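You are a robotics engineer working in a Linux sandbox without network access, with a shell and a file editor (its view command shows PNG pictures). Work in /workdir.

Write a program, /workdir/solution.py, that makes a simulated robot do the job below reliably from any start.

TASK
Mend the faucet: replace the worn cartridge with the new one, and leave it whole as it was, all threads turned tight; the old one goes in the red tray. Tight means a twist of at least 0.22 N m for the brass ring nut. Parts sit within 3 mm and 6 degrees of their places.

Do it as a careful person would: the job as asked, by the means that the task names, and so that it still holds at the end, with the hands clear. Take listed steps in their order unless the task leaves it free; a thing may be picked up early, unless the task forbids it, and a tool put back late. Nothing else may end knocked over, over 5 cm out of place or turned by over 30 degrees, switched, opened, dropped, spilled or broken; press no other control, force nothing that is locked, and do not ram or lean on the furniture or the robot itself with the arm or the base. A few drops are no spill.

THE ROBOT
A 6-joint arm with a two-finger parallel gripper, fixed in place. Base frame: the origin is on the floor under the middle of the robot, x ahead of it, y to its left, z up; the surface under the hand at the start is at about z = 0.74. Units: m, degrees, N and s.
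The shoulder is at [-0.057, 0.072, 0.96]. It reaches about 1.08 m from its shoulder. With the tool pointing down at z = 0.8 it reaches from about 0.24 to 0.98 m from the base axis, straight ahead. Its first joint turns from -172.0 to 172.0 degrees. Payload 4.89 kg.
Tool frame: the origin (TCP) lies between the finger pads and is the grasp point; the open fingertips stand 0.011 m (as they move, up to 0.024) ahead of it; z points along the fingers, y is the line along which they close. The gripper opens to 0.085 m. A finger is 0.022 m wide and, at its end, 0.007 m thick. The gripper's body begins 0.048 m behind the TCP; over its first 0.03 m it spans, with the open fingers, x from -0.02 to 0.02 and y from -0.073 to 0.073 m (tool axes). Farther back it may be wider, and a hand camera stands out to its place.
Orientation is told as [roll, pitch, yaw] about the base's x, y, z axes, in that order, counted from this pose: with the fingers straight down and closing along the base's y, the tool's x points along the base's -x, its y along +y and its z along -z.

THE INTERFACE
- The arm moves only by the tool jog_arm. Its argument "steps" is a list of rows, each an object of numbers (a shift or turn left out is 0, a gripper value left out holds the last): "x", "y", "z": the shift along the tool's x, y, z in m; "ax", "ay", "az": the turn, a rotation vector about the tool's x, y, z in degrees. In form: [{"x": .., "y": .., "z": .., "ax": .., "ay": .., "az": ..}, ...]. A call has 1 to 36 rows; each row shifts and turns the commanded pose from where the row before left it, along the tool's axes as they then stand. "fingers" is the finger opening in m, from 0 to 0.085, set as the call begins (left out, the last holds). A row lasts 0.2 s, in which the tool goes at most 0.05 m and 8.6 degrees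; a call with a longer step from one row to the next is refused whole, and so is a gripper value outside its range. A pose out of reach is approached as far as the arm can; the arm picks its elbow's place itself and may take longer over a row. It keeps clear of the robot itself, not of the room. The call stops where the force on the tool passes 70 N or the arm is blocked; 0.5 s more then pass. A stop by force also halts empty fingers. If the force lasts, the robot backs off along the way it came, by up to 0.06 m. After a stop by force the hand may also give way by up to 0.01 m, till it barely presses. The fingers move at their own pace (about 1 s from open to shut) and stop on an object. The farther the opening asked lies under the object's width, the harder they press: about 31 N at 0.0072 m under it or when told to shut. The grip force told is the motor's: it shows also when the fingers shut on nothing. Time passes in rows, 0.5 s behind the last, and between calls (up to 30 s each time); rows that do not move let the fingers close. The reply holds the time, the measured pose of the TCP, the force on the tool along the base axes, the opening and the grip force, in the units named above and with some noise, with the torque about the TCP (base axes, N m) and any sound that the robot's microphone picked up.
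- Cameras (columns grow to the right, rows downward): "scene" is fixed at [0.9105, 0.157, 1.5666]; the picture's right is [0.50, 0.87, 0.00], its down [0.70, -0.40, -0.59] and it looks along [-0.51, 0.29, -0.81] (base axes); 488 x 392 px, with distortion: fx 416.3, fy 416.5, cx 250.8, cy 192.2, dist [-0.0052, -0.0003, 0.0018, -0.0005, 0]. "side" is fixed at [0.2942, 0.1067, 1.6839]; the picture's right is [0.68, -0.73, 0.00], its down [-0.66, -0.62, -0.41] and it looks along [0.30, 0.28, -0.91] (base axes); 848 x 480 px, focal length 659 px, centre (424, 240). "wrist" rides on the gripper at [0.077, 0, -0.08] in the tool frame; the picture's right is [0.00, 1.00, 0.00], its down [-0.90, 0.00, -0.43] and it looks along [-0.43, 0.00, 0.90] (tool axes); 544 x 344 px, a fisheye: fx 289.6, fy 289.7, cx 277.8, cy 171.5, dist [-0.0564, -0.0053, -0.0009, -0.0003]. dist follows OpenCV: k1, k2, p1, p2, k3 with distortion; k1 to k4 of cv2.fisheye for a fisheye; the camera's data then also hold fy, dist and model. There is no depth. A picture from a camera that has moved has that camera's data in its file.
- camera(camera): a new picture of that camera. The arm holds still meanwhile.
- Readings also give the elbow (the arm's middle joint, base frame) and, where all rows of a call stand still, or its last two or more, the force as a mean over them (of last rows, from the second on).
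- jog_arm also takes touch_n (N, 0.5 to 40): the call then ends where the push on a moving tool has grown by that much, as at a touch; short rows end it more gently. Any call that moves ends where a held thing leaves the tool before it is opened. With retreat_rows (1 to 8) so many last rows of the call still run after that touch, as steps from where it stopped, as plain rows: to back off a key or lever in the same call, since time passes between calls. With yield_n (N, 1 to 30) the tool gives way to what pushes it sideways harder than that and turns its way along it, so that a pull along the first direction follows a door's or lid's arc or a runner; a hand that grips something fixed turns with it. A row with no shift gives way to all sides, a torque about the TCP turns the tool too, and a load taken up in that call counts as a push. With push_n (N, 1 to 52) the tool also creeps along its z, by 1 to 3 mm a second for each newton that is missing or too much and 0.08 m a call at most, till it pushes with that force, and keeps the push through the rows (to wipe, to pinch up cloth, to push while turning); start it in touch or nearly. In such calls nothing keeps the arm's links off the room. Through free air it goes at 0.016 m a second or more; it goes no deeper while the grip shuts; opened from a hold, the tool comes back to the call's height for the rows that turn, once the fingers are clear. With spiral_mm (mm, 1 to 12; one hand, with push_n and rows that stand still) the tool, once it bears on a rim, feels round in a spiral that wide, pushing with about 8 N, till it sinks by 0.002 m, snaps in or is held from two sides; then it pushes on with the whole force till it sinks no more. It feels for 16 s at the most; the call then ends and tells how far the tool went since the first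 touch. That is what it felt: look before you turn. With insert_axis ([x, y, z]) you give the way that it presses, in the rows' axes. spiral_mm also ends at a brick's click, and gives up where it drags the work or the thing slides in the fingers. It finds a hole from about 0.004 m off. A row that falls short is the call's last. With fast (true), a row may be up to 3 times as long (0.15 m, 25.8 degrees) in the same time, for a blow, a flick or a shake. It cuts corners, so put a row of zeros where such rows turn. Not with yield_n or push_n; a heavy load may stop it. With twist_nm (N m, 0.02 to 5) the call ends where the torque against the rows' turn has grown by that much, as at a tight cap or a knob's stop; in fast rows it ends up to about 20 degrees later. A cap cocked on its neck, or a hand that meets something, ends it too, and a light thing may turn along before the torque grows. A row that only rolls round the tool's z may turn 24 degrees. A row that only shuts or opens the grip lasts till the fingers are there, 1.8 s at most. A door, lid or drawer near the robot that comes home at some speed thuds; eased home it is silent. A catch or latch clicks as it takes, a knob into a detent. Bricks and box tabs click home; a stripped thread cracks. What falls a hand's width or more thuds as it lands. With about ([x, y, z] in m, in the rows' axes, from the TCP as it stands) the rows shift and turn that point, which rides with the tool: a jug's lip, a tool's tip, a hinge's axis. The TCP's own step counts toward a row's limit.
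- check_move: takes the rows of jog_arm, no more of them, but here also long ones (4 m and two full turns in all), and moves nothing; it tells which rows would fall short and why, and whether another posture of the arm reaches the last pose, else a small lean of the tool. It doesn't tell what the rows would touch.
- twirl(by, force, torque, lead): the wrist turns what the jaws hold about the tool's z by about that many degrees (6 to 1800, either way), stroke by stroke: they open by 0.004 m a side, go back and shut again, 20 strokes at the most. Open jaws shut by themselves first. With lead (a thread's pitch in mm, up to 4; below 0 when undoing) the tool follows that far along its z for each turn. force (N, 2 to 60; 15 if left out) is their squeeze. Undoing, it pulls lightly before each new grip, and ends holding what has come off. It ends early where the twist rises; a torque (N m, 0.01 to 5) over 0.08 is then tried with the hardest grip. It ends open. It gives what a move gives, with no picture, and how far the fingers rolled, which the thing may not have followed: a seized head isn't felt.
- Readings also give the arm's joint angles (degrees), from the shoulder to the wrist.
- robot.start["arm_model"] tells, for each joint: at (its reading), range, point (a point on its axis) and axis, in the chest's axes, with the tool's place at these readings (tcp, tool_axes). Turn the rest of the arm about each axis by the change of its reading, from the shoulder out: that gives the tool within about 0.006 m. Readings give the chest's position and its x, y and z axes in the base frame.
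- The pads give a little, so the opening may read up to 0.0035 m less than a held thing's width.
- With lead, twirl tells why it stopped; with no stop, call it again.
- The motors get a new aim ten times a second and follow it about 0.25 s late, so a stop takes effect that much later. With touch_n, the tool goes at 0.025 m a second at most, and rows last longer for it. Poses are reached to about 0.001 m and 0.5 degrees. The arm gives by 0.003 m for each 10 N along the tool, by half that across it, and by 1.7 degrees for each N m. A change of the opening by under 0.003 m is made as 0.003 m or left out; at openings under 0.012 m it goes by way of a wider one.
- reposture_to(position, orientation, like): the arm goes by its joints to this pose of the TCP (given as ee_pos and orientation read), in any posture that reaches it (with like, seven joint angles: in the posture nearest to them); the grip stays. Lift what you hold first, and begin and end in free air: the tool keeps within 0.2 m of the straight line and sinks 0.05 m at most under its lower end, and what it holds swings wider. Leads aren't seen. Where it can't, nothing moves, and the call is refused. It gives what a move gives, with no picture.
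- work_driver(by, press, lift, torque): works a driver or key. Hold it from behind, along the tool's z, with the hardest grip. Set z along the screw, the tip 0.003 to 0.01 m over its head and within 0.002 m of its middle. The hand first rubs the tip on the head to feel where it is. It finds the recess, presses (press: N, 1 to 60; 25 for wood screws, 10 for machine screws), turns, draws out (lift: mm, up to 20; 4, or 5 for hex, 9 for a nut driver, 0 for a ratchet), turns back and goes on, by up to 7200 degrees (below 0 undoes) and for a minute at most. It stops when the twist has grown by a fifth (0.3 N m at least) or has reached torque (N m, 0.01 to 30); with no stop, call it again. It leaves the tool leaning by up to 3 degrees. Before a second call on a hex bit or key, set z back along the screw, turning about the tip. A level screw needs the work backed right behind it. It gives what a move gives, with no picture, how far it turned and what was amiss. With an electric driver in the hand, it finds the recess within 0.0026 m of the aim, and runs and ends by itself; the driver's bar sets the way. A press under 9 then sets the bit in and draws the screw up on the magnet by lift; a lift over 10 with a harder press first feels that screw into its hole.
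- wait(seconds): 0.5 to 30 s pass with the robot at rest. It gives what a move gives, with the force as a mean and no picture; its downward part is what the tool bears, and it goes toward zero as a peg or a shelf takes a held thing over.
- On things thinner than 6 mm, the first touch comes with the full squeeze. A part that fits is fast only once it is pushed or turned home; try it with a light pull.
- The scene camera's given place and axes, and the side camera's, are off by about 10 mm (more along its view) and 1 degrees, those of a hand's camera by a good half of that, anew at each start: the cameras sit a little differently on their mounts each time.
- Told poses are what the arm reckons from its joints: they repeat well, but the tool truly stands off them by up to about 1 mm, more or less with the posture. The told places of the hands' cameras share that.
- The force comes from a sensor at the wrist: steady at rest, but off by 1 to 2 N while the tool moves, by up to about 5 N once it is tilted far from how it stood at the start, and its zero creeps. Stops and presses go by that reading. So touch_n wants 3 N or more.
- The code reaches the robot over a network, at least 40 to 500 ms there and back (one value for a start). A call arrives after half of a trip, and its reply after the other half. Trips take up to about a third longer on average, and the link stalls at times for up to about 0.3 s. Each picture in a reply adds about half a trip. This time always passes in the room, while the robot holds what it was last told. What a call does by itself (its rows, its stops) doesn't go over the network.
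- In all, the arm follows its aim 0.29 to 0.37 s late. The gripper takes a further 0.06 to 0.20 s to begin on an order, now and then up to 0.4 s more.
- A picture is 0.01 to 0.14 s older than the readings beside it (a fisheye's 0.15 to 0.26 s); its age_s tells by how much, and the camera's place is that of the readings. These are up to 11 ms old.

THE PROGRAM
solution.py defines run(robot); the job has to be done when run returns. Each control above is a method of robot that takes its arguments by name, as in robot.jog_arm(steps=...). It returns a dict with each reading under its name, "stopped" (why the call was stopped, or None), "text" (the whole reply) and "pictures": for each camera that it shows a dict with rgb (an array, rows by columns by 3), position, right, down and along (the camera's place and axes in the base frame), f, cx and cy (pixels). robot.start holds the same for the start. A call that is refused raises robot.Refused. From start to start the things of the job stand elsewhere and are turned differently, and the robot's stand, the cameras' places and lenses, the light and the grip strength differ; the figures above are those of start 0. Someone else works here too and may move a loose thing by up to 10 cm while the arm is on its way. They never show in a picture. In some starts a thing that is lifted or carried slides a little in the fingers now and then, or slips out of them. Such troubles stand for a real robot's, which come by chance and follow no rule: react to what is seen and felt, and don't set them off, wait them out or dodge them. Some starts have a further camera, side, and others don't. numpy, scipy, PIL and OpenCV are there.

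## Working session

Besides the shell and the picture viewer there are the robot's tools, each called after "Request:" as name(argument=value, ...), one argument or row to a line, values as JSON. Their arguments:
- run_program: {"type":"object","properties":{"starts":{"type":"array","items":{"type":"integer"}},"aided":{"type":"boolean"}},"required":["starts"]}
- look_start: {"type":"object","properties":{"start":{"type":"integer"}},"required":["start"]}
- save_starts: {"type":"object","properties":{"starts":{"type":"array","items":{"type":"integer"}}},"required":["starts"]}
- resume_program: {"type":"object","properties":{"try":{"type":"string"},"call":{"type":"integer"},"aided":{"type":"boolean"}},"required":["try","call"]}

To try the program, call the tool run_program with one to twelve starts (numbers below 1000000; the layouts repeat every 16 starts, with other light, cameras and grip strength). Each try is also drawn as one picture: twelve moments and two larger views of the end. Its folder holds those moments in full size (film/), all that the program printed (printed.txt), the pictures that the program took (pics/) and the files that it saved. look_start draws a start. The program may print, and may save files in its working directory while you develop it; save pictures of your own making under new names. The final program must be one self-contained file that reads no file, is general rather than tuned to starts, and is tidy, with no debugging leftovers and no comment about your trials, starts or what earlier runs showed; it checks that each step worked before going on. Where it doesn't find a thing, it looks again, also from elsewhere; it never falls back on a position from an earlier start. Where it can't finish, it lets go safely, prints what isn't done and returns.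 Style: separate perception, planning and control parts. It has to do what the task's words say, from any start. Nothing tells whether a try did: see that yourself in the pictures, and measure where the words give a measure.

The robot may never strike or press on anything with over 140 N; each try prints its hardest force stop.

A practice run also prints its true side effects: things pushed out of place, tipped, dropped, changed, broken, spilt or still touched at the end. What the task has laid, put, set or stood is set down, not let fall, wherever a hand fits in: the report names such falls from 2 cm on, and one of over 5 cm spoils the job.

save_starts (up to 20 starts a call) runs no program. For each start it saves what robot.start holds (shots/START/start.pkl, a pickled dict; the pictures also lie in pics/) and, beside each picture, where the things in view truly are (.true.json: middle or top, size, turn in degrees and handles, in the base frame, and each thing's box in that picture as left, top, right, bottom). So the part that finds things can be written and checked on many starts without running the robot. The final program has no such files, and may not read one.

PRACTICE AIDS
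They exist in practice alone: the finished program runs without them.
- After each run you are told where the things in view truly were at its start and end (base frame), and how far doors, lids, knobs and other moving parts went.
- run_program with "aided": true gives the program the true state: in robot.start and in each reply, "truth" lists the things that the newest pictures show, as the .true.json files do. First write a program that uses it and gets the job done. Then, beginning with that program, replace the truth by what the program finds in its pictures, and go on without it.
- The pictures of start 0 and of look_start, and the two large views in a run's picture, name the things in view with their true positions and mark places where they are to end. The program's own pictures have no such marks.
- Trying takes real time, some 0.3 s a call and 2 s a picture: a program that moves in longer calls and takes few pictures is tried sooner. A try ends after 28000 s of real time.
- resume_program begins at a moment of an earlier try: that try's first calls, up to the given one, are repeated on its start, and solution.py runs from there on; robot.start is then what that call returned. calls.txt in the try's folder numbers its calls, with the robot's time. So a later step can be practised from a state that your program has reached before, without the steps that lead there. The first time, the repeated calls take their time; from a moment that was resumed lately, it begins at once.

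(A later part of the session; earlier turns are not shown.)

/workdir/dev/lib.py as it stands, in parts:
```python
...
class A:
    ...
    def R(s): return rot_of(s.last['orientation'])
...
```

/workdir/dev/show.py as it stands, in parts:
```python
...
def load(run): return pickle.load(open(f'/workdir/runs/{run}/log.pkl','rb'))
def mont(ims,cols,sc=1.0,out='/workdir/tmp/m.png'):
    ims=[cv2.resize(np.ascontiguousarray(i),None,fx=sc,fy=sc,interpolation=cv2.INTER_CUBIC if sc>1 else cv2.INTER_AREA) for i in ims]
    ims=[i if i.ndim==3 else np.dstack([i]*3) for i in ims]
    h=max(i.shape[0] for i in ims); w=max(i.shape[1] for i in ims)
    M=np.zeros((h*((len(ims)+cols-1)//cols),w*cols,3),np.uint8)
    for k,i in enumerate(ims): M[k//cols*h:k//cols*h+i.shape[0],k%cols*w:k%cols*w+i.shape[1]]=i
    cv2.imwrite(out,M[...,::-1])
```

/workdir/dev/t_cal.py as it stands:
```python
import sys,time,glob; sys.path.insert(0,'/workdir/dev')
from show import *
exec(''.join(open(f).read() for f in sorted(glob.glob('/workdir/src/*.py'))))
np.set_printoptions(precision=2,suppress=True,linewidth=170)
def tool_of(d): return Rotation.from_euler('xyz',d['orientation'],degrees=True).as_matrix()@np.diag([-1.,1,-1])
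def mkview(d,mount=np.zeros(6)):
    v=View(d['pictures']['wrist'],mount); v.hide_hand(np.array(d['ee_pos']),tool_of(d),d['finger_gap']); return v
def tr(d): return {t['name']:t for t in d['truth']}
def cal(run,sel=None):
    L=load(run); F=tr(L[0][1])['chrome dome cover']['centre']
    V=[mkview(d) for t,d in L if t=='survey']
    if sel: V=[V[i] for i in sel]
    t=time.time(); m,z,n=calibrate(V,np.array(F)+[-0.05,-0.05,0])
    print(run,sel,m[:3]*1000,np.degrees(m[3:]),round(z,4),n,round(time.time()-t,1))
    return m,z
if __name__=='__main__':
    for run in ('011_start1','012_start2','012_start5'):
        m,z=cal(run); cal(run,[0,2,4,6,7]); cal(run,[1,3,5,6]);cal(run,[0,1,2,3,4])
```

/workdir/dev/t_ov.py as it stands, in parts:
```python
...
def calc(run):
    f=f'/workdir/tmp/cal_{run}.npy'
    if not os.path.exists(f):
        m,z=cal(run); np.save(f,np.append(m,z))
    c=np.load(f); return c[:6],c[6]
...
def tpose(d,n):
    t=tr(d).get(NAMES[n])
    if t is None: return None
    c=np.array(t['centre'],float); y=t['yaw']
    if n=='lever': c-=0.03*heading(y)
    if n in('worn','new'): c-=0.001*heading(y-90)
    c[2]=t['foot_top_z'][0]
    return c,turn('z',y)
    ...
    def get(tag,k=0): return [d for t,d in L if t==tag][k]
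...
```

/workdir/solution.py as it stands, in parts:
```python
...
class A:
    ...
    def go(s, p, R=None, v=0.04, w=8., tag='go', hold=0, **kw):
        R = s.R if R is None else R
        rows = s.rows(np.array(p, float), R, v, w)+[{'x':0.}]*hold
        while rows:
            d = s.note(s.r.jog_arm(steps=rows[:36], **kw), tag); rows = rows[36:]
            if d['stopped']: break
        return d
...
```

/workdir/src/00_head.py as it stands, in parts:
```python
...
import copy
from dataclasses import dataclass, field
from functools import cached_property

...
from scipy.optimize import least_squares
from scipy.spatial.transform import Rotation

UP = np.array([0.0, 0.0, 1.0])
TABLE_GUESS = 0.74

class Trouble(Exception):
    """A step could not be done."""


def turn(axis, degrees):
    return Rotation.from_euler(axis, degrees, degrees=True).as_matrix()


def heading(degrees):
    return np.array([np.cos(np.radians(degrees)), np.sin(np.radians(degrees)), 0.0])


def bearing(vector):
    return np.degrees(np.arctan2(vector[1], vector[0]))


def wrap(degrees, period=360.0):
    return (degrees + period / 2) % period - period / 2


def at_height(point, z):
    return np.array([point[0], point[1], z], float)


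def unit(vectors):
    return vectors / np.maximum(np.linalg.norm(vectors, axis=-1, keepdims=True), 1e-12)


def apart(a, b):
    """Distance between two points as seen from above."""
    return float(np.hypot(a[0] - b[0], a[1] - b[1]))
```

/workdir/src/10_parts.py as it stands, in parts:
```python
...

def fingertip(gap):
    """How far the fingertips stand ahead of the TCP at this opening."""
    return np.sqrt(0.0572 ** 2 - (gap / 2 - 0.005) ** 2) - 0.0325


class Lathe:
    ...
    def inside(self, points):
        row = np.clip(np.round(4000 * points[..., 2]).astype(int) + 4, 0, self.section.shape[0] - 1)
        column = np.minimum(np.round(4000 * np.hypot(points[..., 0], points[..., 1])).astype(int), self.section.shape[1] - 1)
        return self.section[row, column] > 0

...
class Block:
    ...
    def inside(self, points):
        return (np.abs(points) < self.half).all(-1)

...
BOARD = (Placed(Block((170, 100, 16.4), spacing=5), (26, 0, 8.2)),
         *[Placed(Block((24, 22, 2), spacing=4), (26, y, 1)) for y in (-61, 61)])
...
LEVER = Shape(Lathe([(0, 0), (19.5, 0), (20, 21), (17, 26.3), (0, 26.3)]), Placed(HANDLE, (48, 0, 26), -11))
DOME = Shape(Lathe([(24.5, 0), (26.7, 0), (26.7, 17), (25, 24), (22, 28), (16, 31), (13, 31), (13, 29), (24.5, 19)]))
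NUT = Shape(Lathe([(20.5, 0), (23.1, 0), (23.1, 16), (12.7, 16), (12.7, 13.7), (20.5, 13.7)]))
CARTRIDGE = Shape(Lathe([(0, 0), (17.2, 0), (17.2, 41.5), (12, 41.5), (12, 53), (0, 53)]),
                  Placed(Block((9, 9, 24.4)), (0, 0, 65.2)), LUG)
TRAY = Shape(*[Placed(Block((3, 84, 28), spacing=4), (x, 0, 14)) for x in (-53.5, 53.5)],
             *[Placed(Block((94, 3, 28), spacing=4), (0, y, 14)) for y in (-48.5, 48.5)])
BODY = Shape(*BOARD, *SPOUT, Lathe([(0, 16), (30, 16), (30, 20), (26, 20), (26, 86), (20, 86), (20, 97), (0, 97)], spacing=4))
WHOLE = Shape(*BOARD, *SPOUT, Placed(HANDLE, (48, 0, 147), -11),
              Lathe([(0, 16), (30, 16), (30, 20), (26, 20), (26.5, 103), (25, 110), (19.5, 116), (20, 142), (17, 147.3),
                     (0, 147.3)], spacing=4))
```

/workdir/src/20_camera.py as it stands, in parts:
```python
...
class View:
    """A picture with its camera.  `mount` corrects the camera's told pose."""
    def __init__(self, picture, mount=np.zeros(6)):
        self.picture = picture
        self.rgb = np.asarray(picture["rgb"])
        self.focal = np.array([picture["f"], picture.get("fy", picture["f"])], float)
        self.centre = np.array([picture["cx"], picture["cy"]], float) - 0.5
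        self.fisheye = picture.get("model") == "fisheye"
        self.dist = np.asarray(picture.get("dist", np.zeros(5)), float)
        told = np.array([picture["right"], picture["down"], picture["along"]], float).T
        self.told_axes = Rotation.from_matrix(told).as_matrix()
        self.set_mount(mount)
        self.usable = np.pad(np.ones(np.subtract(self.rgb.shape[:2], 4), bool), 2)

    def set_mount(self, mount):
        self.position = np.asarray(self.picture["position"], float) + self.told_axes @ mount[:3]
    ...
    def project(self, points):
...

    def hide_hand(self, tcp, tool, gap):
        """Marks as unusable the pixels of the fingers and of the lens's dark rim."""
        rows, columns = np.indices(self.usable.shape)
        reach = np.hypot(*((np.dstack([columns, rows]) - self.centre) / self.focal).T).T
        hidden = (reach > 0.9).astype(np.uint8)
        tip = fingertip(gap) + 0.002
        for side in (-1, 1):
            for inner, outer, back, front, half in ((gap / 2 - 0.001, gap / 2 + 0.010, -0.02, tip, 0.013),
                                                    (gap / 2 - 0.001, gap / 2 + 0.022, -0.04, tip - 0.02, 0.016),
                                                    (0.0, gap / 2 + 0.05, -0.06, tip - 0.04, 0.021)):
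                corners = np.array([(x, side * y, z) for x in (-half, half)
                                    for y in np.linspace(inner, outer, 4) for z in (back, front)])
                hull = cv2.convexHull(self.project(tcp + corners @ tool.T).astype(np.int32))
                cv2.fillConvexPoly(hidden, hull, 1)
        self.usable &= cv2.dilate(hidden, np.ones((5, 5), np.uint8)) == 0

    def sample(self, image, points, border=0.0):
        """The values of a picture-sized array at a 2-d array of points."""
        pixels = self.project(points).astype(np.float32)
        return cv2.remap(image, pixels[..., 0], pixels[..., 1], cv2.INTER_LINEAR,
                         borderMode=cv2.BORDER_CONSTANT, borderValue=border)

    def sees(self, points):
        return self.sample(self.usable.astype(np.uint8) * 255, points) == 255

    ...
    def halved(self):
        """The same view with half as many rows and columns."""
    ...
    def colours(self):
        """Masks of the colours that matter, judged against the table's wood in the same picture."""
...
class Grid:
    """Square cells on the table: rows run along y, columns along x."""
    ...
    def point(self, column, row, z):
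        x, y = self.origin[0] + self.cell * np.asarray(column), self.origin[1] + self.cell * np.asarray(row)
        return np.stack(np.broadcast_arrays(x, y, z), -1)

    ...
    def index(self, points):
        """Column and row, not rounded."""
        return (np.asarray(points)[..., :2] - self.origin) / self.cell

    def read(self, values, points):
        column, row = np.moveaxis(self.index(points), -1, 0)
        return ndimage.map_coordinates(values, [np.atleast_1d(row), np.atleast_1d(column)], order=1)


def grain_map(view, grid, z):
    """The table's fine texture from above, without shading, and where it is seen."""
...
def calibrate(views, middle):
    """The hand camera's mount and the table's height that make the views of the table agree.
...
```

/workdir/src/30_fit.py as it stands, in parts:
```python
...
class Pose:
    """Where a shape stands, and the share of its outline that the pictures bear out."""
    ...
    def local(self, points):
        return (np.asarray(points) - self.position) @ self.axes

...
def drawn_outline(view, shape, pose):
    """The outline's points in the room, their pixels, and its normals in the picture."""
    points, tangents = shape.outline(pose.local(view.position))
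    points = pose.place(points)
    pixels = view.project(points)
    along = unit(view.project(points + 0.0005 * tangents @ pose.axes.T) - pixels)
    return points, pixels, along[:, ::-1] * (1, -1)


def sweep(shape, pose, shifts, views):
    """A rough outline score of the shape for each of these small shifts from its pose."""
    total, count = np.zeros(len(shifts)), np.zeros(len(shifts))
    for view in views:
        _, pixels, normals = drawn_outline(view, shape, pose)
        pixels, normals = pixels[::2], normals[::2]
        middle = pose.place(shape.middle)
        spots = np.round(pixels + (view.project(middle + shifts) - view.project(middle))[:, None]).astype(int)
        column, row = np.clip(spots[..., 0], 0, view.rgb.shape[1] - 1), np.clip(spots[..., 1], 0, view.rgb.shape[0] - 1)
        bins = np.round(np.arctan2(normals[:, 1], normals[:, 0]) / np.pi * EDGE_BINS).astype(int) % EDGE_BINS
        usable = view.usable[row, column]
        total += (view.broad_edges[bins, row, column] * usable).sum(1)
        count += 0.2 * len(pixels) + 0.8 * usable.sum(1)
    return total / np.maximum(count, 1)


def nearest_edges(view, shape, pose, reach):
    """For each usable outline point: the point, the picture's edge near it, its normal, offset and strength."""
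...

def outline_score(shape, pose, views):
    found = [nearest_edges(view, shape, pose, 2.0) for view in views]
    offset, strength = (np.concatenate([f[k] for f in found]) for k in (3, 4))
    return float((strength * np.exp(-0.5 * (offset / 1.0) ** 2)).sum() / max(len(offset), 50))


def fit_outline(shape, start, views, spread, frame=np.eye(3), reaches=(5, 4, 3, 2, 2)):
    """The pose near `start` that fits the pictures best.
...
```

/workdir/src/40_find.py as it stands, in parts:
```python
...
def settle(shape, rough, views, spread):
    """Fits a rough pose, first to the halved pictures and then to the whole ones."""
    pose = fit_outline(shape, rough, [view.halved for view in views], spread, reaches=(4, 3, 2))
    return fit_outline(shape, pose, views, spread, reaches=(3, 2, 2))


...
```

```bash
cd /workdir; cat runs/014_start5/printed.txt | cut -c1-260 | tail -50; sed -n 112,146p dev/aided.py
```

```text
   twist 165.3 0.07
   twist 164.9 0.08
   twist 164.5 0.09
   twist 164.0 -0.06
   twist 163.4 0.21
   twist 162.9 0.07
   twist 162.2 -0.17
   twist 161.6 -0.03
   twist 161.1 -0.06
   HAND tight nut [ 0.  -0.4 21.7] yaw 84.9 tilt 0
   HAND gripped dome [-0.4 -0.1 25.9] yaw 0.4 tilt 0
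   HAND lifted dome [-0.1 -0.4 25.9] yaw 0.4 tilt 0
   HAND brought dome [-0.5  0.4 26. ] yaw -0.1 tilt 0
TRIAL dome 0.001 0 0 z 0.8685 F [0.2, 0.7, -0.5] xy [0.5 0.4]
TRIAL dome 0.002 0 0 z 0.87 F [0.0, 0.6, 0.4] xy [2.6 0.2]
TRIAL dome 0.003 0 0 z 0.8701 F [0.2, 0.4, 0.6] xy [3.1 0. ]
TRIAL dome 0 0.002 0 z 0.8698 F [0.5, 0.5, 0.5] xy [0.1 2.1]
TRIAL dome 0 0 0 z 0.852 F [0.1, 0.7, 0.6] xy [-0.6  0.1]
   HAND gripped lever [-0.7  0.1 26.4] yaw -0.1 tilt 0
   HAND lifted lever [-0.2  0.4 26.3] yaw -0.1 tilt 0
   HAND brought lever [-0.6  0.  27.3] yaw -1.0 tilt 0
TRIAL lever 0.001 0 0 z 0.889 F [-0.7, 0.2, 0.2] xy [ 0.4 -0.3]
TRIAL lever 0.002 0 0 z 0.9018 F [-1.4, 0.8, -0.3] xy [1.6 0. ]
TRIAL lever 0.003 0 0 z 0.9024 F [-1.5, 0.6, -0.5] xy [2.  0.2]
TRIAL lever 0 0.002 0 z 0.9005 F [0.0, -0.1, -1.9] xy [-0.1  1. ]
TRIAL lever 0 0 6 z 0.9009 F [-0.1, 0.5, -1.8] xy [-0.1 -0.1]
TRIAL lever 0 0 12 z 0.9012 F [-0.3, 0.5, 0.2] xy [-0.3  0. ]
TRIAL lever 0 0 20 z 0.9015 F [-0.6, 0.1, 0.2] xy [-0.4 -0.4]
TRIAL lever 0 0 0 z 0.889 F [-0.9, 0.7, 0.5] xy [-0.1 -0.1]
10 [0.637  0.5299 0.8888] [-1.61, -0.2, 7.45]
   HAND pushed lever [ 0.   0.7 26.8] yaw -0.9 tilt 0
20 [0.637  0.5298 0.8885] [-2.66, -0.6, 17.25]
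   HAND pushed lever [ 0.1  0.7 26.5] yaw -0.9 tilt 0
  heard snap push30
30 [0.637  0.5295 0.8859] [-4.67, -2.45, 25.13]
   HAND pushed lever [ 0.2 -0.  24.9] yaw -0.9 tilt 0
40 [0.638  0.5296 0.8759] [-2.82, -2.75, 29.03]
   HAND pushed lever [ 1.2 -0.2 14.9] yaw -0.9 tilt 0
0.8759 [-3.01, -2.93, 31.12]
0.8759 [-2.58, -2.52, 30.28]
0.8759 [-2.18, -2.24, 28.26]
0.8759 [-1.49, -1.76, 24.72]
0.876 [-1.08, -1.39, 22.72]
0.876 [-0.34, -0.85, 19.04]
0.876 [0.05, -0.58, 17.15]
0.876 [0.73, -0.13, 13.62]
0.876 [1.15, 0.1, 11.54]
0.876 [1.91, 0.5, 8.0]
0.876 [2.32, 0.72, 5.99]
0.876 [3.02, 1.19, 2.38]
    a.put('worn',lambda y:(y+45)%90-45,a.pose('tray')[0],0.744,0)
    C=a.pose('new')[0]
    for yaw in (0,60,120,180):
        a.hop(C,0.87,yaw,fingers=0.085) if yaw==0 else a.go([C[0],C[1],0.87],down(yaw),hold=1)
        a.pic('wrist','newview')
    a.go([C[0],C[1],0.96],down(90))
    def yw():
        return (a.yaw()-a.pose('new')[1]+135)%360-135
    c,y=a.bring('new',lambda y:y%90,F,0.93,yw)
    a.go(a.p+[F[0]-c[0],F[1]-c[1],-0.058],a.R,v=0.002,touch_n=5,tag='insert'); a.inhand('new','inserted')
    a.jog(H(3),push_n=10,tag='push'); a.inhand('new','pushed')
    a.jog(H(2),fingers=0.03,tag='go'); a.go(a.p+Z(0.05),a.R); a.pic('wrist','left_new')
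    c,y=a.bring('nut',lambda y:0,F,0.91,0)
    a.go(a.p+[F[0]-c[0],F[1]-c[1],-0.03],a.R,v=0.005,touch_n=5)
    a.go(a.p-Z(0.035),a.R,v=0.002,touch_n=5,tag='nut on'); a.inhand('nut','on')
    for k in range(3):
        d=a.note(robot.twirl(by=1500,lead=1.5,force=25,torque=0.35),'twirl'); a.inhand('nut','tight')
        if 'twist' in d['text'] or 'tight' in d['text']: break
    a.grip(0.0,2)
    for i in range(5):
        d=a.jog([{'az':1.0}]+H(3),tag='go'); print('   twist',d['orientation'][2],d['ft_torque'][2])
        if abs(d['ft_torque'][2])>0.4: break
    a.jog(H(2),fingers=0.07,tag='go'); a.go(a.p+Z(0.06),a.R); a.pic('wrist','left_nut'); a.held=None
    a.turn_to(0)
    c,y=a.bring('dome',lambda y:0,F,0.912,0)
    a.go(a.p+[F[0]-c[0],F[1]-c[1],-0.03],a.R,v=0.005,touch_n=5)
    a.go(a.p-Z(0.04),a.R,v=0.002,touch_n=5,tag='dome on'); a.inhand('dome','on')
    a.jog(H(2),fingers=0.075,tag='go'); a.go(a.p+Z(0.06),a.R); a.pic('wrist','left_dome'); a.held=None
    c,y=a.bring('lever',lambda y:y,F,0.912,0)
    a.go(a.p+[F[0]-c[0],F[1]-c[1],-0.035],down(a.yaw()-y),v=0.002,touch_n=5,tag='lever on'); a.inhand('lever','on')
    for f in (8,14,20):
        a.jog(H(4),push_n=f,tag='push'); a.inhand('lever','pushed')
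    a.jog(H(2),fingers=0.075,tag='go'); a.go(a.p+Z(0.06),a.R); a.pic('wrist','left_lever')
    a.go([F[0]-0.1,F[1]-0.1,1.05],down(0))
```

```bash
cd /workdir/dev; cat > t_lug.py <<'EOF'
from t_ov import *
ims=[]
def crop(v,mid,half=0.04,size=300):
    c=v.project(mid); r=half*v.focal[0]/np.linalg.norm(mid-v.position); s=size/2/r
    M=np.array([[s,0,size/2-s*c[0]],[0,s,size/2-s*c[1]]]); return cv2.warpAffine(v.rgb,M,(size,size),flags=cv2.INTER_CUBIC)
for run in ('012_start2','012_start5'):
    m,z=calc(run); L=load(run); D=[d for t,d in L if t=='newview']; V=[mkview(d,m) for d in D]; p,R=tpose(D[0],'new')
    print(bearing(R[:,0]))
    ims+=[crop(v,p+[0,0,0.04]) for v in V]
    d=[d for t,d in L if t=='over_worn'][0]; ims.append(crop(mkview(d,m),tpose(d,'worn')[0]+[0,0,0.04]))
    for k in range(4):
        f=settle(CARTRIDGE,Pose(p,turn('z',90*k)@R),V,(5,5,0.3,0.2,0.2,5)); out=[]
        for v in V:
            pts,_,_,off,st=nearest_edges(v,CARTRIDGE,f,2.0); l=f.local(pts); sel=(l[:,1]<-0.0173)&(np.abs(l[:,0])<0.0035)
            out.append((int(sel.sum()),round(float((st*np.exp(-0.5*off**2))[sel].mean()),2) if sel.any() else None))
        print(run,k,round(wrap(f.yaw-bearing(R[:,0]),90),1),round(f.score,3),out)
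mont(ims,5)
EOF
python t_lug.py
```

```text
-161.0
012_start2 0 1.7 0.479 [(32, 0.38), (17, 0.36), (4, 0.55), (18, 0.29)]
012_start2 1 -1.4 0.456 [(32, 0.02), (32, 0.27), (19, 0.0), (9, 0.02)]
012_start2 2 2.2 0.425 [(18, 0.02), (32, 0.14), (32, 0.03), (32, 0.0)]
012_start2 3 -0.0 0.453 [(10, 0.01), (14, 0.0), (19, 0.01), (32, 0.05)]
-29.000000000000004
012_start5 0 -0.0 0.574 [(32, 0.49), (30, 0.63), (32, 0.48), (18, 0.47)]
012_start5 1 -1.2 0.53 [(12, 0.04), (19, 0.0), (32, 0.29), (32, 0.27)]
012_start5 2 -0.2 0.533 [(18, 0.1), (0, None), (17, 0.09), (32, 0.03)]
012_start5 3 -1.1 0.526 [(32, 0.15), (19, 0.06), (12, 0.04), (12, 0.03)]
```

View /workdir/tmp/m.png

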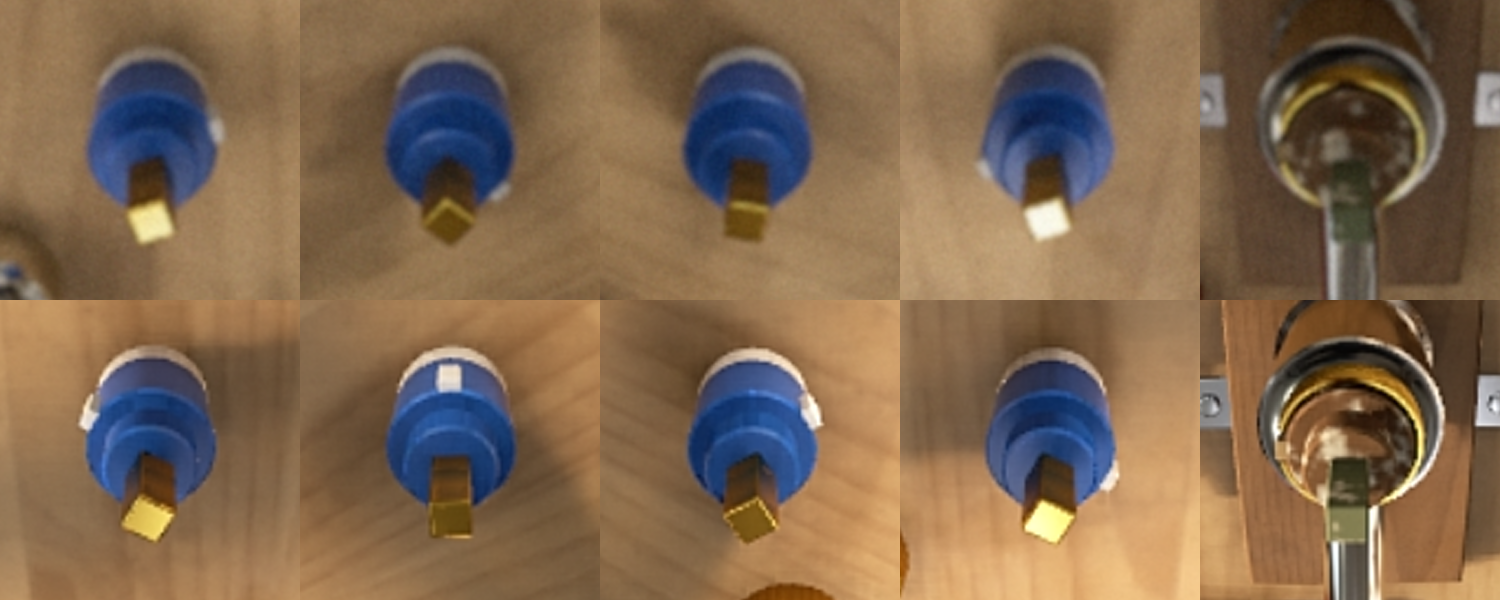

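```bash
cd /workdir; grep -h -i "left the tool\|left" runs/*/printed.txt | cut -c1-260 | head -3; python - <<'EOF'
import pickle
L=pickle.load(open('/workdir/runs/012_start5/log.pkl','rb'))
d=[d for t,d in L if t=='slip'][0]; print({k:(v if k not in('pictures','truth','text') else '..') for k,v in d.items()})
s=pickle.load(open('/workdir/shots/0/start.pkl','rb')); print(list(s)); print(s['arm_model'] if 'arm_model' in s else None)
EOF
```

```text
       stopped in row 5: the held thing left the tool; the commanded pose is now the measured one
       stopped in row 4: the held thing left the tool; the commanded pose is now the measured one
       stopped in row 8: the held thing left the tool; the commanded pose is now the measured one
{'stopped': None, 'text': '..', 't': 234.2, 'ee_pos': [0.4369, 0.4699, 0.8565], 'orientation': [-0.2, 0.2, 0.3], 'ft_force': [-0.1, 0.2, -0.1], 'ft_torque': [-0.03, -0.01, -0.02], 'finger_gap': 0.012, 'grip_force': 0.8, 'joint angles': [38.4, 25.4, 0.0, 103.2, 128.3, 90.0, 38.1], 'elbow': [0.1989, 0.1189, 1.3439], "joints allow a turn about the tool's z of": [130.0, -210.0], 'chest position': [0.0001, 0.0001, 0.9601], 'chest axes': [[1.0, 0.0, 0.0], [0.0, 1.0, 0.0], [0.0, 0.0, 1.0]], 'stopped in row 5': 'the held thing left the tool; the commanded pose is now the measured one', 'truth': '..', 'pictures': '..', 'taken': ''}
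['stopped', 'text', 't', 'ee_pos', 'orientation', 'ft_force', 'ft_torque', 'finger_gap', 'grip_force', 'joint angles', 'elbow', 'chest position', 'chest axes', 'pictures', 'arm_model']
{'at': [58.32, -7.92, 0.0, 109.98, 102.11, 90.0, 58.36], 'range': [[-170.0, 170.0], [-95.0, 112.0], [0.0, 0.0], [2.0, 164.0], [-66.0, 273.0], [-170.0, 170.0], [-175.0, 175.0]], 'point': [[0.06, 0.0, 0.0], [-0.0574, 0.0725, 0.0], [-0.0574, 0.0725, 0.0], [0.0233, -0.0462, 0.4209], [0.2246, 0.2801, 0.339], [0.1165, 0.3468, 0.339], [0.1691, 0.4319, 0.2391]], 'axis': [[0.0, 0.0, 1.0], [-0.851, 0.5251, 0.0], [0.0, 0.0, 0.0], [-0.851, 0.5251, 0.0], [0.851, -0.5251, 0.0], [-0.5251, -0.851, -0.0008], [0.0005, 0.0007, -1.0]], 'slides': [False, False, False, False, False, False, False], 'tcp': [0.1691, 0.432, 0.0971], 'tool_axes': [[-1.0, 0.0007, -0.0005], [0.0007, 1.0, 0.0007], [0.0005, 0.0007, -1.0]]}
```

```bash
cd /workdir; python - <<'EOF'
s=open('src/00_head.py').read()
s=s.replace('''class Trouble(Exception):
    """A step could not be done."""
''','''class Trouble(Exception):
    """A step could not be done."""


class Mishap(Exception):
    """A part slipped or was not where it was seen; the step can be begun again."""
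''').replace('from dataclasses import dataclass, field\n','from dataclasses import dataclass, field, replace\n').replace('from scipy.spatial.transform import Rotation','from scipy.spatial import cKDTree\nfrom scipy.spatial.transform import Rotation')
open('src/00_head.py','w').write(s)

s=open('src/10_parts.py').read()
s=s.replace('''def fingertip(gap):
    """How far the fingertips stand ahead of the TCP at this opening."""
    return np.sqrt(0.0572 ** 2 - (gap / 2 - 0.005) ** 2) - 0.0325
''','''OPEN = 0.085


def fingertip(gap):
    """How far the fingertips stand ahead of the TCP at this opening."""
    return np.sqrt(0.0572 ** 2 - (gap / 2 - 0.005) ** 2) - 0.0325


@dataclass
class Hand:
    """A pose of the tool.  Its yaw is not wrapped, so it also tells how far the wrist is wound."""
    position: np.ndarray
    yaw: float
    pitch: float = 0.0
    roll: float = 0.0

    @property
    def axes(self):
        return turn("xyz", (self.roll, self.pitch, self.yaw)) * (-1, 1, -1)

    def raised(self, rise):
        return replace(self, position=self.position + rise * UP)

    def at(self, z):
        return replace(self, position=at_height(self.position, z))

    def towards(self, other, share):
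        return Hand(*(a + share * (b - a) for a, b in zip(vars(self).values(), vars(other).values())))
''')
s+='''
BOARD_TOP, TRAY_FLOOR = 0.016, 0.004


@dataclass(eq=False)
class Part:
    """A loose part of the faucet, and what is known of where it is."""
    name: str
    shape: Shape
    seat: float        # its foot above the table when it is put into the faucet
    rim: float         # how far above its seat it first meets the faucet
    slack: float       # stopping less than this above its seat, it is past every rim
    hold: float        # the TCP above its foot when it is gripped
    width: float       # between the pads
    grips: tuple       # the yaws of the hand on it, best first
    colour: str = ""
    pose: "Pose" = None
    seated: bool = True

    @property
    def round(self):
        return self.shape in (DOME, NUT)


def faucet_parts():
    """The lever, dome, nut, worn cartridge and new cartridge."""
    anyhow = tuple(range(0, 360, 15))
    worn = Part("worn cartridge", CARTRIDGE, 0.059, 0.038, 0.007, 0.079, 0.009, (0, 90, 180, 270))
    return (Part("lever", LEVER, 0.121, 0.014, 0.009, 0.026, 0.040, (0, 180, 20, -20, 160, 200, 40, -40, 140, 220)),
            Part("dome", DOME, 0.086, 0.018, 0.009, 0.026, 0.053, anyhow),
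            Part("nut", NUT, 0.092, 0.008, 0.0035, 0.024, 0.046, anyhow, "brass"),
            worn, replace(worn, name="new cartridge", colour="blue", seated=False))
'''
open('src/10_parts.py','w').write(s)

s=open('src/20_camera.py').read()
s=s.replace('''        self.usable = np.pad(np.ones(np.subtract(self.rgb.shape[:2], 4), bool), 2)
''','''        self.usable = np.pad(np.ones(np.subtract(self.rgb.shape[:2], 4), bool), 2)
        self.faucet = None
''')
a=s.index('    def hide_hand'); b=s.index('    def sample')
s=s[:a]+'''    def silhouette(self, points):
        """A mask of the pixels that the hull of these points covers."""
        mask = np.zeros(self.usable.shape, np.uint8)
        return cv2.fillConvexPoly(mask, cv2.convexHull(self.project(points).astype(np.int32)), 1) > 0

    def hide(self, points):
        self.usable &= ~ndimage.binary_dilation(self.silhouette(points), iterations=2)

    def hide_hand(self, hand, gap):
        """Marks as unusable the pixels of the fingers and of the lens's dark rim."""
        rows, columns = np.indices(self.usable.shape)
        self.usable &= np.hypot((columns - self.centre[0]) / self.focal[0], (rows - self.centre[1]) / self.focal[1]) < 0.89
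        tip = fingertip(gap) + 0.002
        for side in (-1, 1):
            for inner, outer, back, front, half in ((gap / 2 - 0.001, gap / 2 + 0.010, -0.02, tip, 0.013),
                                                    (gap / 2 - 0.001, gap / 2 + 0.022, -0.04, tip - 0.02, 0.016),
                                                    (0.0, gap / 2 + 0.05, -0.06, tip - 0.04, 0.021)):
                corners = np.array([(x, side * y, z) for x in (-half, half)
                                    for y in np.linspace(inner, outer, 4) for z in (back, front)])
                self.hide(hand.position + corners @ hand.axes.T)

'''+s[b:]
open('src/20_camera.py','w').write(s)

s=open('src/30_fit.py').read()
s=s.replace('''    points = pose.place(points)
    pixels = view.project(points)
''','''    points = pose.place(points)
    if view.faucet is not None:
        start = view.faucet.local(points)
        path = start[:, None] + unit(view.faucet.local(view.position) - start)[:, None] * np.arange(0.003, 0.15, 0.008)[:, None]
        free = ~BODY.inside(path).any(1)
        points, tangents = points[free], tangents[free]
    pixels = view.project(points)
''')
s=s.replace('''        count += 0.2 * len(pixels) + 0.8 * usable.sum(1)''','''        count += 0.2 * len(pixels) + 0.8 * usable.sum(1) + 3''')
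s=s.replace('''def outline_score(shape, pose, views):
    found = [nearest_edges(view, shape, pose, 2.0) for view in views]
    offset, strength = (np.concatenate([f[k] for f in found]) for k in (3, 4))
    return float((strength * np.exp(-0.5 * (offset / 1.0) ** 2)).sum() / max(len(offset), 50))
''','''def outline_score(shape, pose, views, counted=None):
    """How well the pictures bear out the outline, or those of its points that `counted` picks."""
    found = [nearest_edges(view, shape, pose, 2.0) for view in views]
    points, offset, strength = (np.concatenate([f[k] for f in found]) for k in (0, 3, 4))
    support = strength * np.exp(-0.5 * offset ** 2)
    if counted:
        support = support[counted(pose.local(points))]
    return float(support.sum() / max(len(support), 50))
''')
open('src/30_fit.py','w').write(s)
EOF
cat > src/40_find.py <<'EOF'

# ---------------------------------------------------------------- perception: finding things

WELL_SEEN = 0.25
STANDING = (5, 5, 0.3, 0.2, 0.2, 5)


def colour_share(shape, pose, views, colour):
    """How much of the shape's silhouette has this colour."""
    masks = [view.silhouette(pose.place(shape.points[::5])) & view.usable for view in views]
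    return sum(view.colours[colour][mask].sum() for view, mask in zip(views, masks)) / max(np.sum(masks), 50)


def colour_blobs(view, colour, least_area, grid, z):
    """The middles of the patches of a colour that are no mere lines, largest first."""
    mask = view.sample((view.colours[colour] & view.usable).astype(np.uint8), grid.points(z)) > 0
    labels, count = ndimage.label(ndimage.binary_opening(mask, iterations=max(1, round(0.008 / grid.cell))))
    areas = ndimage.sum(mask, labels, np.arange(1, count + 1)) * grid.cell ** 2
    return [grid.point(*ndimage.center_of_mass(labels == k + 1)[::-1], z) for k in np.argsort(-areas) if areas[k] > least_area]


def rough_poses(shape, guesses, views, half, step, keep):
    """The best few poses within `half` along x and y of any of the guesses."""
    line = np.arange(-half, half + step / 2, step)
    shifts = np.array([(x, y, 0.0) for x in line for y in line])
    hits = []
    for guess in guesses:
        scores = sweep(shape, guess, shifts, views)
        hits.append(Pose(guess.position + shifts[scores.argmax()], guess.axes, scores.max()))
    kept = []
    for hit in sorted(hits, key=lambda pose: -pose.score):
        if len(kept) < keep and all(np.abs(hit.place(shape.points[::50]) - other.place(shape.points[::50])).max() > 0.012
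                                    for other in kept):
            kept.append(hit)
    return kept


def settle(shape, rough, views, spread):
    """Fits a rough pose, first to the halved pictures and then to the whole ones."""
    pose = fit_outline(shape, rough, [view.halved for view in views], spread, reaches=(4, 3, 2))
    return fit_outline(shape, pose, views, spread, reaches=(3, 2, 2))


def best(poses):
    return max(poses, key=lambda pose: pose.score, default=None)


def tiles(middle, radius, pitch):
    """Points `pitch` apart that cover a disc."""
    line = pitch * np.arange(-np.ceil(radius / pitch - 0.5), np.ceil(radius / pitch - 0.5) + 1)
    return [middle + (x, y, 0.0) for x in line for y in line if np.hypot(x, y) <= radius + pitch / 2]


def likely_places(views):
    """Where the fixed cameras suggest the work lies: between the red tray and the blue cartridge."""
    grid, places = Grid((0.5, 0.0), 0.6, 1.0, 0.004), []
    for view in views:
        for tray in colour_blobs(view, "red", 0.005, grid, TABLE_GUESS + 0.015):
            blue = [spot for spot in colour_blobs(view, "blue", 0.0005, grid, TABLE_GUESS + 0.03) if apart(spot, tray) < 0.55]
            places.append(at_height(np.mean([tray] + blue[:1], 0), TABLE_GUESS))
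    return places


def find_faucet(views, middle, radius):
    """The whole faucet on its board, somewhere around `middle` on the table."""
    small = [view.halved.halved for view in views]
    guesses = [Pose(spot, turn("z", yaw)) for spot in tiles(middle, radius, 0.12) for yaw in range(0, 360, 8)]
    roughs = [fit_outline(WHOLE, rough, small, (8, 8, 3, 0.3, 0.3, 5), reaches=(3, 2))
              for rough in rough_poses(WHOLE, guesses, small, 0.06, 0.006, 10)]
    return best(settle(WHOLE, rough, views, (5, 5, 3, 0.3, 0.3, 3)) for rough in roughs)


def find_tray(views, table):
    """The red tray, or None."""
    fits = []
    for view in views:
        for spot in colour_blobs(view, "red", 0.003, table.grid, table.z + 0.014)[:1]:
            guesses = [Pose(at_height(spot, table.z), turn("z", yaw)) for yaw in range(0, 180, 6)]
            fits += [settle(TRAY, rough, views, STANDING)
                     for rough in rough_poses(TRAY, guesses, [v.halved for v in views], 0.036, 0.004, 3)]
    return best(pose for pose in fits if pose.score * colour_share(TRAY, pose, views, "red") > 0.15)


def turn_cartridge(pose, views):
    """A standing cartridge's pose, with the yaw that its square stem and its lug show."""
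    def turned(start, yaw):
        return Pose(start.position, turn("z", yaw) @ start.axes)

    def on_lug(points):
        return (points[:, 1] < -0.0173) & (np.abs(points[:, 0]) < 0.0035)

    pose = best(fit_outline(CARTRIDGE, turned(pose, yaw), views, STANDING, reaches=(3, 2, 2)) for yaw in range(0, 90, 11))
    quarters = [fit_outline(CARTRIDGE, turned(pose, yaw), views, STANDING, reaches=(2, 2, 2)) for yaw in range(0, 360, 90)]
    return max(quarters, key=lambda quarter: outline_score(CARTRIDGE, quarter, views, on_lug))


class Table:
    """What the first views show of the table top."""

    def __init__(self, views, faucet):
        self.z = faucet.position[2]
        self.grid = Grid(faucet.position, 0.42, 0.32, 0.004)
        self.cells = self.grid.points(self.z)
        seen = np.array([view.sees(self.cells) for view in views])
        wood = np.array([view.sample(view.colours["wood"].astype(np.uint8), self.cells) > 0 for view in views]) & seen
        self.wood = ndimage.binary_opening((wood.sum(0) >= 2) & (wood.sum(0) > 0.4 * seen.sum(0)), iterations=2)
        self.level = self._level(views, Grid(faucet.position, 0.42, 0.32, 0.001))
        self.faucet = faucet
        self.top = self.room = self.unknown = None

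    def _level(self, views, fine):
        """The cells at which the views show the same grain: these lie in the table's plane."""
        grain, seen = (np.array(maps, np.float32) for maps in zip(*[grain_map(view, fine, self.z) for view in views]))
        total, squares = (grain * seen).sum(0), (grain ** 2 * seen).sum(0)
        shared, whole = (cv2.GaussianBlur(values, (0, 0), 6) for values in (total ** 2 - squares, squares * (seen.sum(0) - 1)))
        return fine.read(shared / np.maximum(whole, 1e-6), self.cells) > 0.3

    def map_out(self, known):
        """Parts the free top from what stands around it; `known` are the points of the things of the job."""
        covered = cKDTree(known[:, :2]).query(self.cells[..., :2])[0] < 0.025

        def around_faucet(mask):
            labels, _ = ndimage.label(ndimage.binary_closing(mask | covered, iterations=2))
            column, row = self.grid.index(self.faucet.position).astype(int)
            return ndimage.binary_fill_holes(labels == labels[row, column])

        bare = around_faucet(self.wood)
        self.top = bare & around_faucet(self.level)
        self.room = ndimage.distance_transform_edt(self.top) * self.grid.cell
        heights = np.minimum(2.5 * ndimage.distance_transform_edt(~bare) * self.grid.cell, 0.28)
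        self.unknown = (self.cells + heights[..., None] * UP)[::2, ::2][~bare[::2, ::2]]


class Scene:
    """Where everything is believed to be."""

    def __init__(self, table, faucet, tray, parts):
        self.table, self.faucet, self.tray, self.parts = table, faucet, tray, parts
        self.clutter = []
        for part in parts:
            if part.seated:
                part.pose = self.seat(part)

    def seat(self, part):
        return Pose(self.faucet.position + part.seat * UP, self.faucet.axes)

    def things(self, without=None):
        """Points on the things of the job."""
        return np.concatenate([self.faucet.place(BODY.points), self.tray.place(TRAY.points), *self.clutter] +
                              [part.pose.place(part.shape.points[::2]) for part in self.parts if part.pose and part is not without])

    def obstacles(self, without=None):
        return np.concatenate([self.things(without), self.table.unknown])

    def in_tray(self, point):
        return bool((np.abs(self.tray.local(point)[:2]) < TRAY.high[:2] - 0.005).all())

    def floor(self, point):
        """The height of what a thing at this place would rest on."""
        if BOARD[0].inside(at_height(self.faucet.local(point), 0.008)):
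            return self.table.z + BOARD_TOP
        return self.table.z + TRAY_FLOOR * self.in_tray(point)

    def rating(self, part, pose, views):
        """The pose's score, lessened where the colour is wrong, and 0 where the part cannot be."""
        middle = pose.place(part.shape.middle)
        others = [other.pose.place(other.shape.middle) for other in self.parts
                  if other is not part and other.pose and not other.seated]
        on_faucet = apart(middle, self.faucet.position) < 0.012 and middle[2] > self.table.z + 0.06
        resting = abs(pose.place(part.shape.points)[:, 2].min() - self.floor(middle)) < 0.006
        in_the_way = BODY.inside(self.faucet.local(pose.place(part.shape.points) + 0.003 * UP)).mean() > 0.05
        if any(apart(middle, other) < 0.025 for other in others) or not self.table.grid.read(self.table.room, middle) > 0:
            return 0.0
        if not on_faucet and (in_the_way or not resting):
            return 0.0
        return pose.score * (min(1.0, colour_share(part.shape, pose, views, part.colour) / 0.2) if part.colour else 1.0)


def resting_poses(part, spot):
    """The ways in which the part may stand at this spot."""
    if part.round:
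        return [Pose(spot, turn("z", part.pose.yaw))]
    return [Pose(spot, turn("z", yaw)) for yaw in (range(0, 360, 10) if part.shape is LEVER else (0, 30, 60))]


def find_part(part, scene, views, middle, radius):
    """The likeliest pose of the part on the faucet or within `radius` of `middle`, or None."""
    small, fits = [view.halved for view in views], []
    pitch = min(0.08, 2 * radius)
    for z in (scene.table.z, scene.table.z + BOARD_TOP):
        spots = [spot for spot in tiles(at_height(middle, z), radius, pitch)
                 if any(abs(scene.floor(near) - z) < 0.006 for near in tiles(spot, pitch / 2, pitch / 2))
                 and scene.table.grid.read(scene.table.room, np.array(tiles(spot, pitch / 2, pitch / 2))).any()]
        guesses = [pose for spot in spots for pose in resting_poses(part, spot)]
        fits += [settle(part.shape, rough, views, STANDING) for rough in rough_poses(part.shape, guesses, small, pitch / 2, 0.0025, 6)]
    if apart(middle, scene.faucet.position) < radius + 0.05:
        for rise in (0.0, part.rim / 2, part.rim):
            guesses = resting_poses(part, scene.seat(part).position + rise * UP)
            fits += [settle(part.shape, rough, views, (2, 2, 3, 2, 2, 5)) for rough in rough_poses(part.shape, guesses, small, 0.003, 0.003, 2)]
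    for pose in fits:
        pose.score = scene.rating(part, pose, views)
    return best(pose for pose in fits if pose.score > 0)
EOF
cat > src/50_plan.py <<'EOF'

# ---------------------------------------------------------------- planning

SHOULDER = np.array([-0.057, 0.072, 0.96])
WRIST_RANGE = 168
CAMERA_PLACE, CAMERA_SIGHT = np.array([0.077, 0.0, -0.08]), np.array([-0.43, 0.0, 0.903])
MARGIN = 0.018


def easy_yaw(point):
    """The hand's yaw above this point with the wrist in the middle of its range."""
    return bearing(point - SHOULDER)


def reachable_yaws(yaw, point):
    """The windings of this yaw that the wrist reaches above the point."""
    winding = easy_yaw(point) + wrap(yaw - easy_yaw(point))
    return [winding] if abs(winding - easy_yaw(point)) <= WRIST_RANGE else []


def aimed_at(target, distance, yaw, pitch=0.0):
    """The hand's pose that has the target in the middle of its picture."""
    axes = Hand(target, yaw, pitch).axes
    return Hand(target - axes @ (CAMERA_PLACE + distance * CAMERA_SIGHT), yaw, pitch)


def hand_boxes(gap, load=None):
    """The hand and its load as boxes in the tool's frame: from and to in x, the same in y, and the front in z."""
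    boxes = [(-0.045, 0.045, -0.045, 0.045, -0.075), (-0.02, 0.02, -0.073, 0.073, -0.045), (0.03, 0.11, -0.04, 0.04, -0.055)]
    for half, thickness, front in ((0.011, 0.008, 0.024), (0.016, 0.022, -0.012)):
        boxes += [(-half, half, gap / 2, gap / 2 + thickness, front), (-half, half, -gap / 2 - thickness, -gap / 2, front)]
    if load is not None:
        low, high = load.min(0), load.max(0)
        boxes.append((low[0], high[0], low[1], high[1], high[2]))
    return np.array(boxes)


def clearance(hand, boxes, obstacles):
    """The least distance from the obstacles to the boxes, each drawn out backwards along the tool."""
    x, y, z = ((obstacles - hand.position) @ hand.axes).T[:, None]
    x_from, x_to, y_from, y_to, front = boxes.T[..., None]
    gaps = np.maximum(x_from - x, x - x_to), np.maximum(y_from - y, y - y_to), z - front
    return float(np.sqrt(sum(np.maximum(gap, 0) ** 2 for gap in gaps).min()))


def route_height(start, goal, boxes, scene, obstacles):
    """The lowest height at which the hand passes clear from above `start` to above `goal`."""
    z = max(start.position[2], goal.position[2], scene.table.z + CARTRIDGE.high[2] + MARGIN + boxes[:, 4].max())
    count = int(apart(start.position, goal.position) / 0.015 + abs(goal.yaw - start.yaw) / 8) + 2
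    for share in np.linspace(0, 1, count):
        while z < scene.table.z + 0.34 and clearance(start.towards(goal, share).at(z), boxes, obstacles) < MARGIN:
            z += 0.004
    return z


def hovering(point, yaw, scene, obstacles, height=0.0):
    """The open hand as low above the point as is safe, and no lower than `height` above the table."""
    hand = Hand(at_height(point, scene.table.z + height), yaw)
    return hand.at(route_height(hand, hand, hand_boxes(OPEN), scene, obstacles))


def choose_grip(part, scene, final_yaw=None):
    """The hand's pose and opening for taking the part, such that it can then be turned to `final_yaw`."""
    obstacles, place, choices = scene.obstacles(without=part), part.pose.place(part.hold * UP), []
    for rank, grip in enumerate(part.grips):
        ends = [0.0] if final_yaw is None else [end - easy_yaw(scene.faucet.position) for end in
                                                reachable_yaws(final_yaw + grip, scene.faucet.position)]
        for yaw in reachable_yaws(part.pose.yaw + grip, place) if ends else []:
            for spare in (0.02, 0.01):
                hand = Hand(place, yaw)
                room = min(clearance(hand, hand_boxes(part.width + spare), obstacles), 0.012)
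                effort = abs(yaw - easy_yaw(place)) + abs(ends[0]) + (0 if part.round else 40 * (rank // 2) * (part.shape is LEVER))
                choices.append((room * (spare / 0.02) ** 0.5 - 5e-6 * effort, hand, part.width + spare))
    return max(choices, key=lambda choice: choice[0])[1:]


def parking_place(part, load, yaw, scene):
    """The hand's pose for setting the held part down on free table, near the faucet and clear of everything."""
    obstacles = scene.obstacles(without=part)
    low = cKDTree(obstacles[:, :2])
    boxes = hand_boxes(part.width + 0.02, load)
    spots = sorted(tiles(scene.faucet.position, 0.3, 0.01), key=lambda spot: apart(spot, scene.faucet.position))
    for space in (0.045, 0.03, 0.015):
        for spot in spots:
            hand = Hand(spot + load[:, 2].max() * UP, yaw)
            points = hand.position + load[::10] @ hand.axes.T
            if scene.table.grid.read(scene.table.room, points).min() > space + 0.02 and low.query(points[:, :2])[0].min() > space \
                    and reachable_yaws(yaw, spot) and clearance(hand, boxes, obstacles) > 0.4 * space:
                return hand
    raise Trouble(f"there is no room to put the {part.name} down")
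EOF
cat > src/60_arm.py <<'EOF'

# ---------------------------------------------------------------- control

STILL = {"x": 0.0}
GIVE = 0.0003


class Arm:
    """Moves the hand, and knows what it holds."""

    def __init__(self, robot):
        self.robot, self.reading = robot, robot.start
        self.width = None

    @property
    def hand(self):
        roll, pitch, yaw = self.reading["orientation"]
        wound = self.reading["joint angles"][0] - self.reading["joint angles"][-1]
        return Hand(np.array(self.reading["ee_pos"], float), wound + wrap(yaw - wound), pitch, roll)

    @property
    def gap(self):
        return self.reading["finger_gap"]

    @property
    def lift(self):
        """The upward force on the tool."""
        return self.reading.get("mean force", self.reading["ft_force"])[2]

    def told(self, words):
        return words in self.reading["text"]

    def grips(self, width):
        return abs(self.gap - width) < 0.004 and self.reading["grip_force"] > 10

    def jog(self, rows, **options):
        """Runs the rows; tells whether they ran to their end."""
        self.reading = self.robot.jog_arm(steps=rows, **options)
        if self.width and (self.told("left the tool") or not self.grips(self.width)):
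            self.width = None
            raise Mishap("a part slipped out of the fingers")
        return not self.reading["stopped"]

    def move(self, goal, pace=0.04, **options):
        """Goes straight to the goal by `pace` a row; tells whether it got there."""
        start = self.hand
        turning = abs(goal.yaw - start.yaw) + abs(goal.pitch - start.pitch) + abs(goal.roll - start.roll)
        count = int(max(np.linalg.norm(goal.position - start.position) / pace, turning / 8)) + 1
        way, rows = [start.towards(goal, k / count) for k in range(count + 1)], []
        for a, b in zip(way, way[1:]):
            step = np.append((b.position - a.position) @ a.axes, Rotation.from_matrix(a.axes.T @ b.axes).as_rotvec(degrees=True))
            rows.append(dict(zip(("x", "y", "z", "ax", "ay", "az"), step.tolist())))
        rows.append(STILL)
        return all(self.jog(rows[k:k + 36], **options) for k in range(0, len(rows), 36))

    def align(self, goal):
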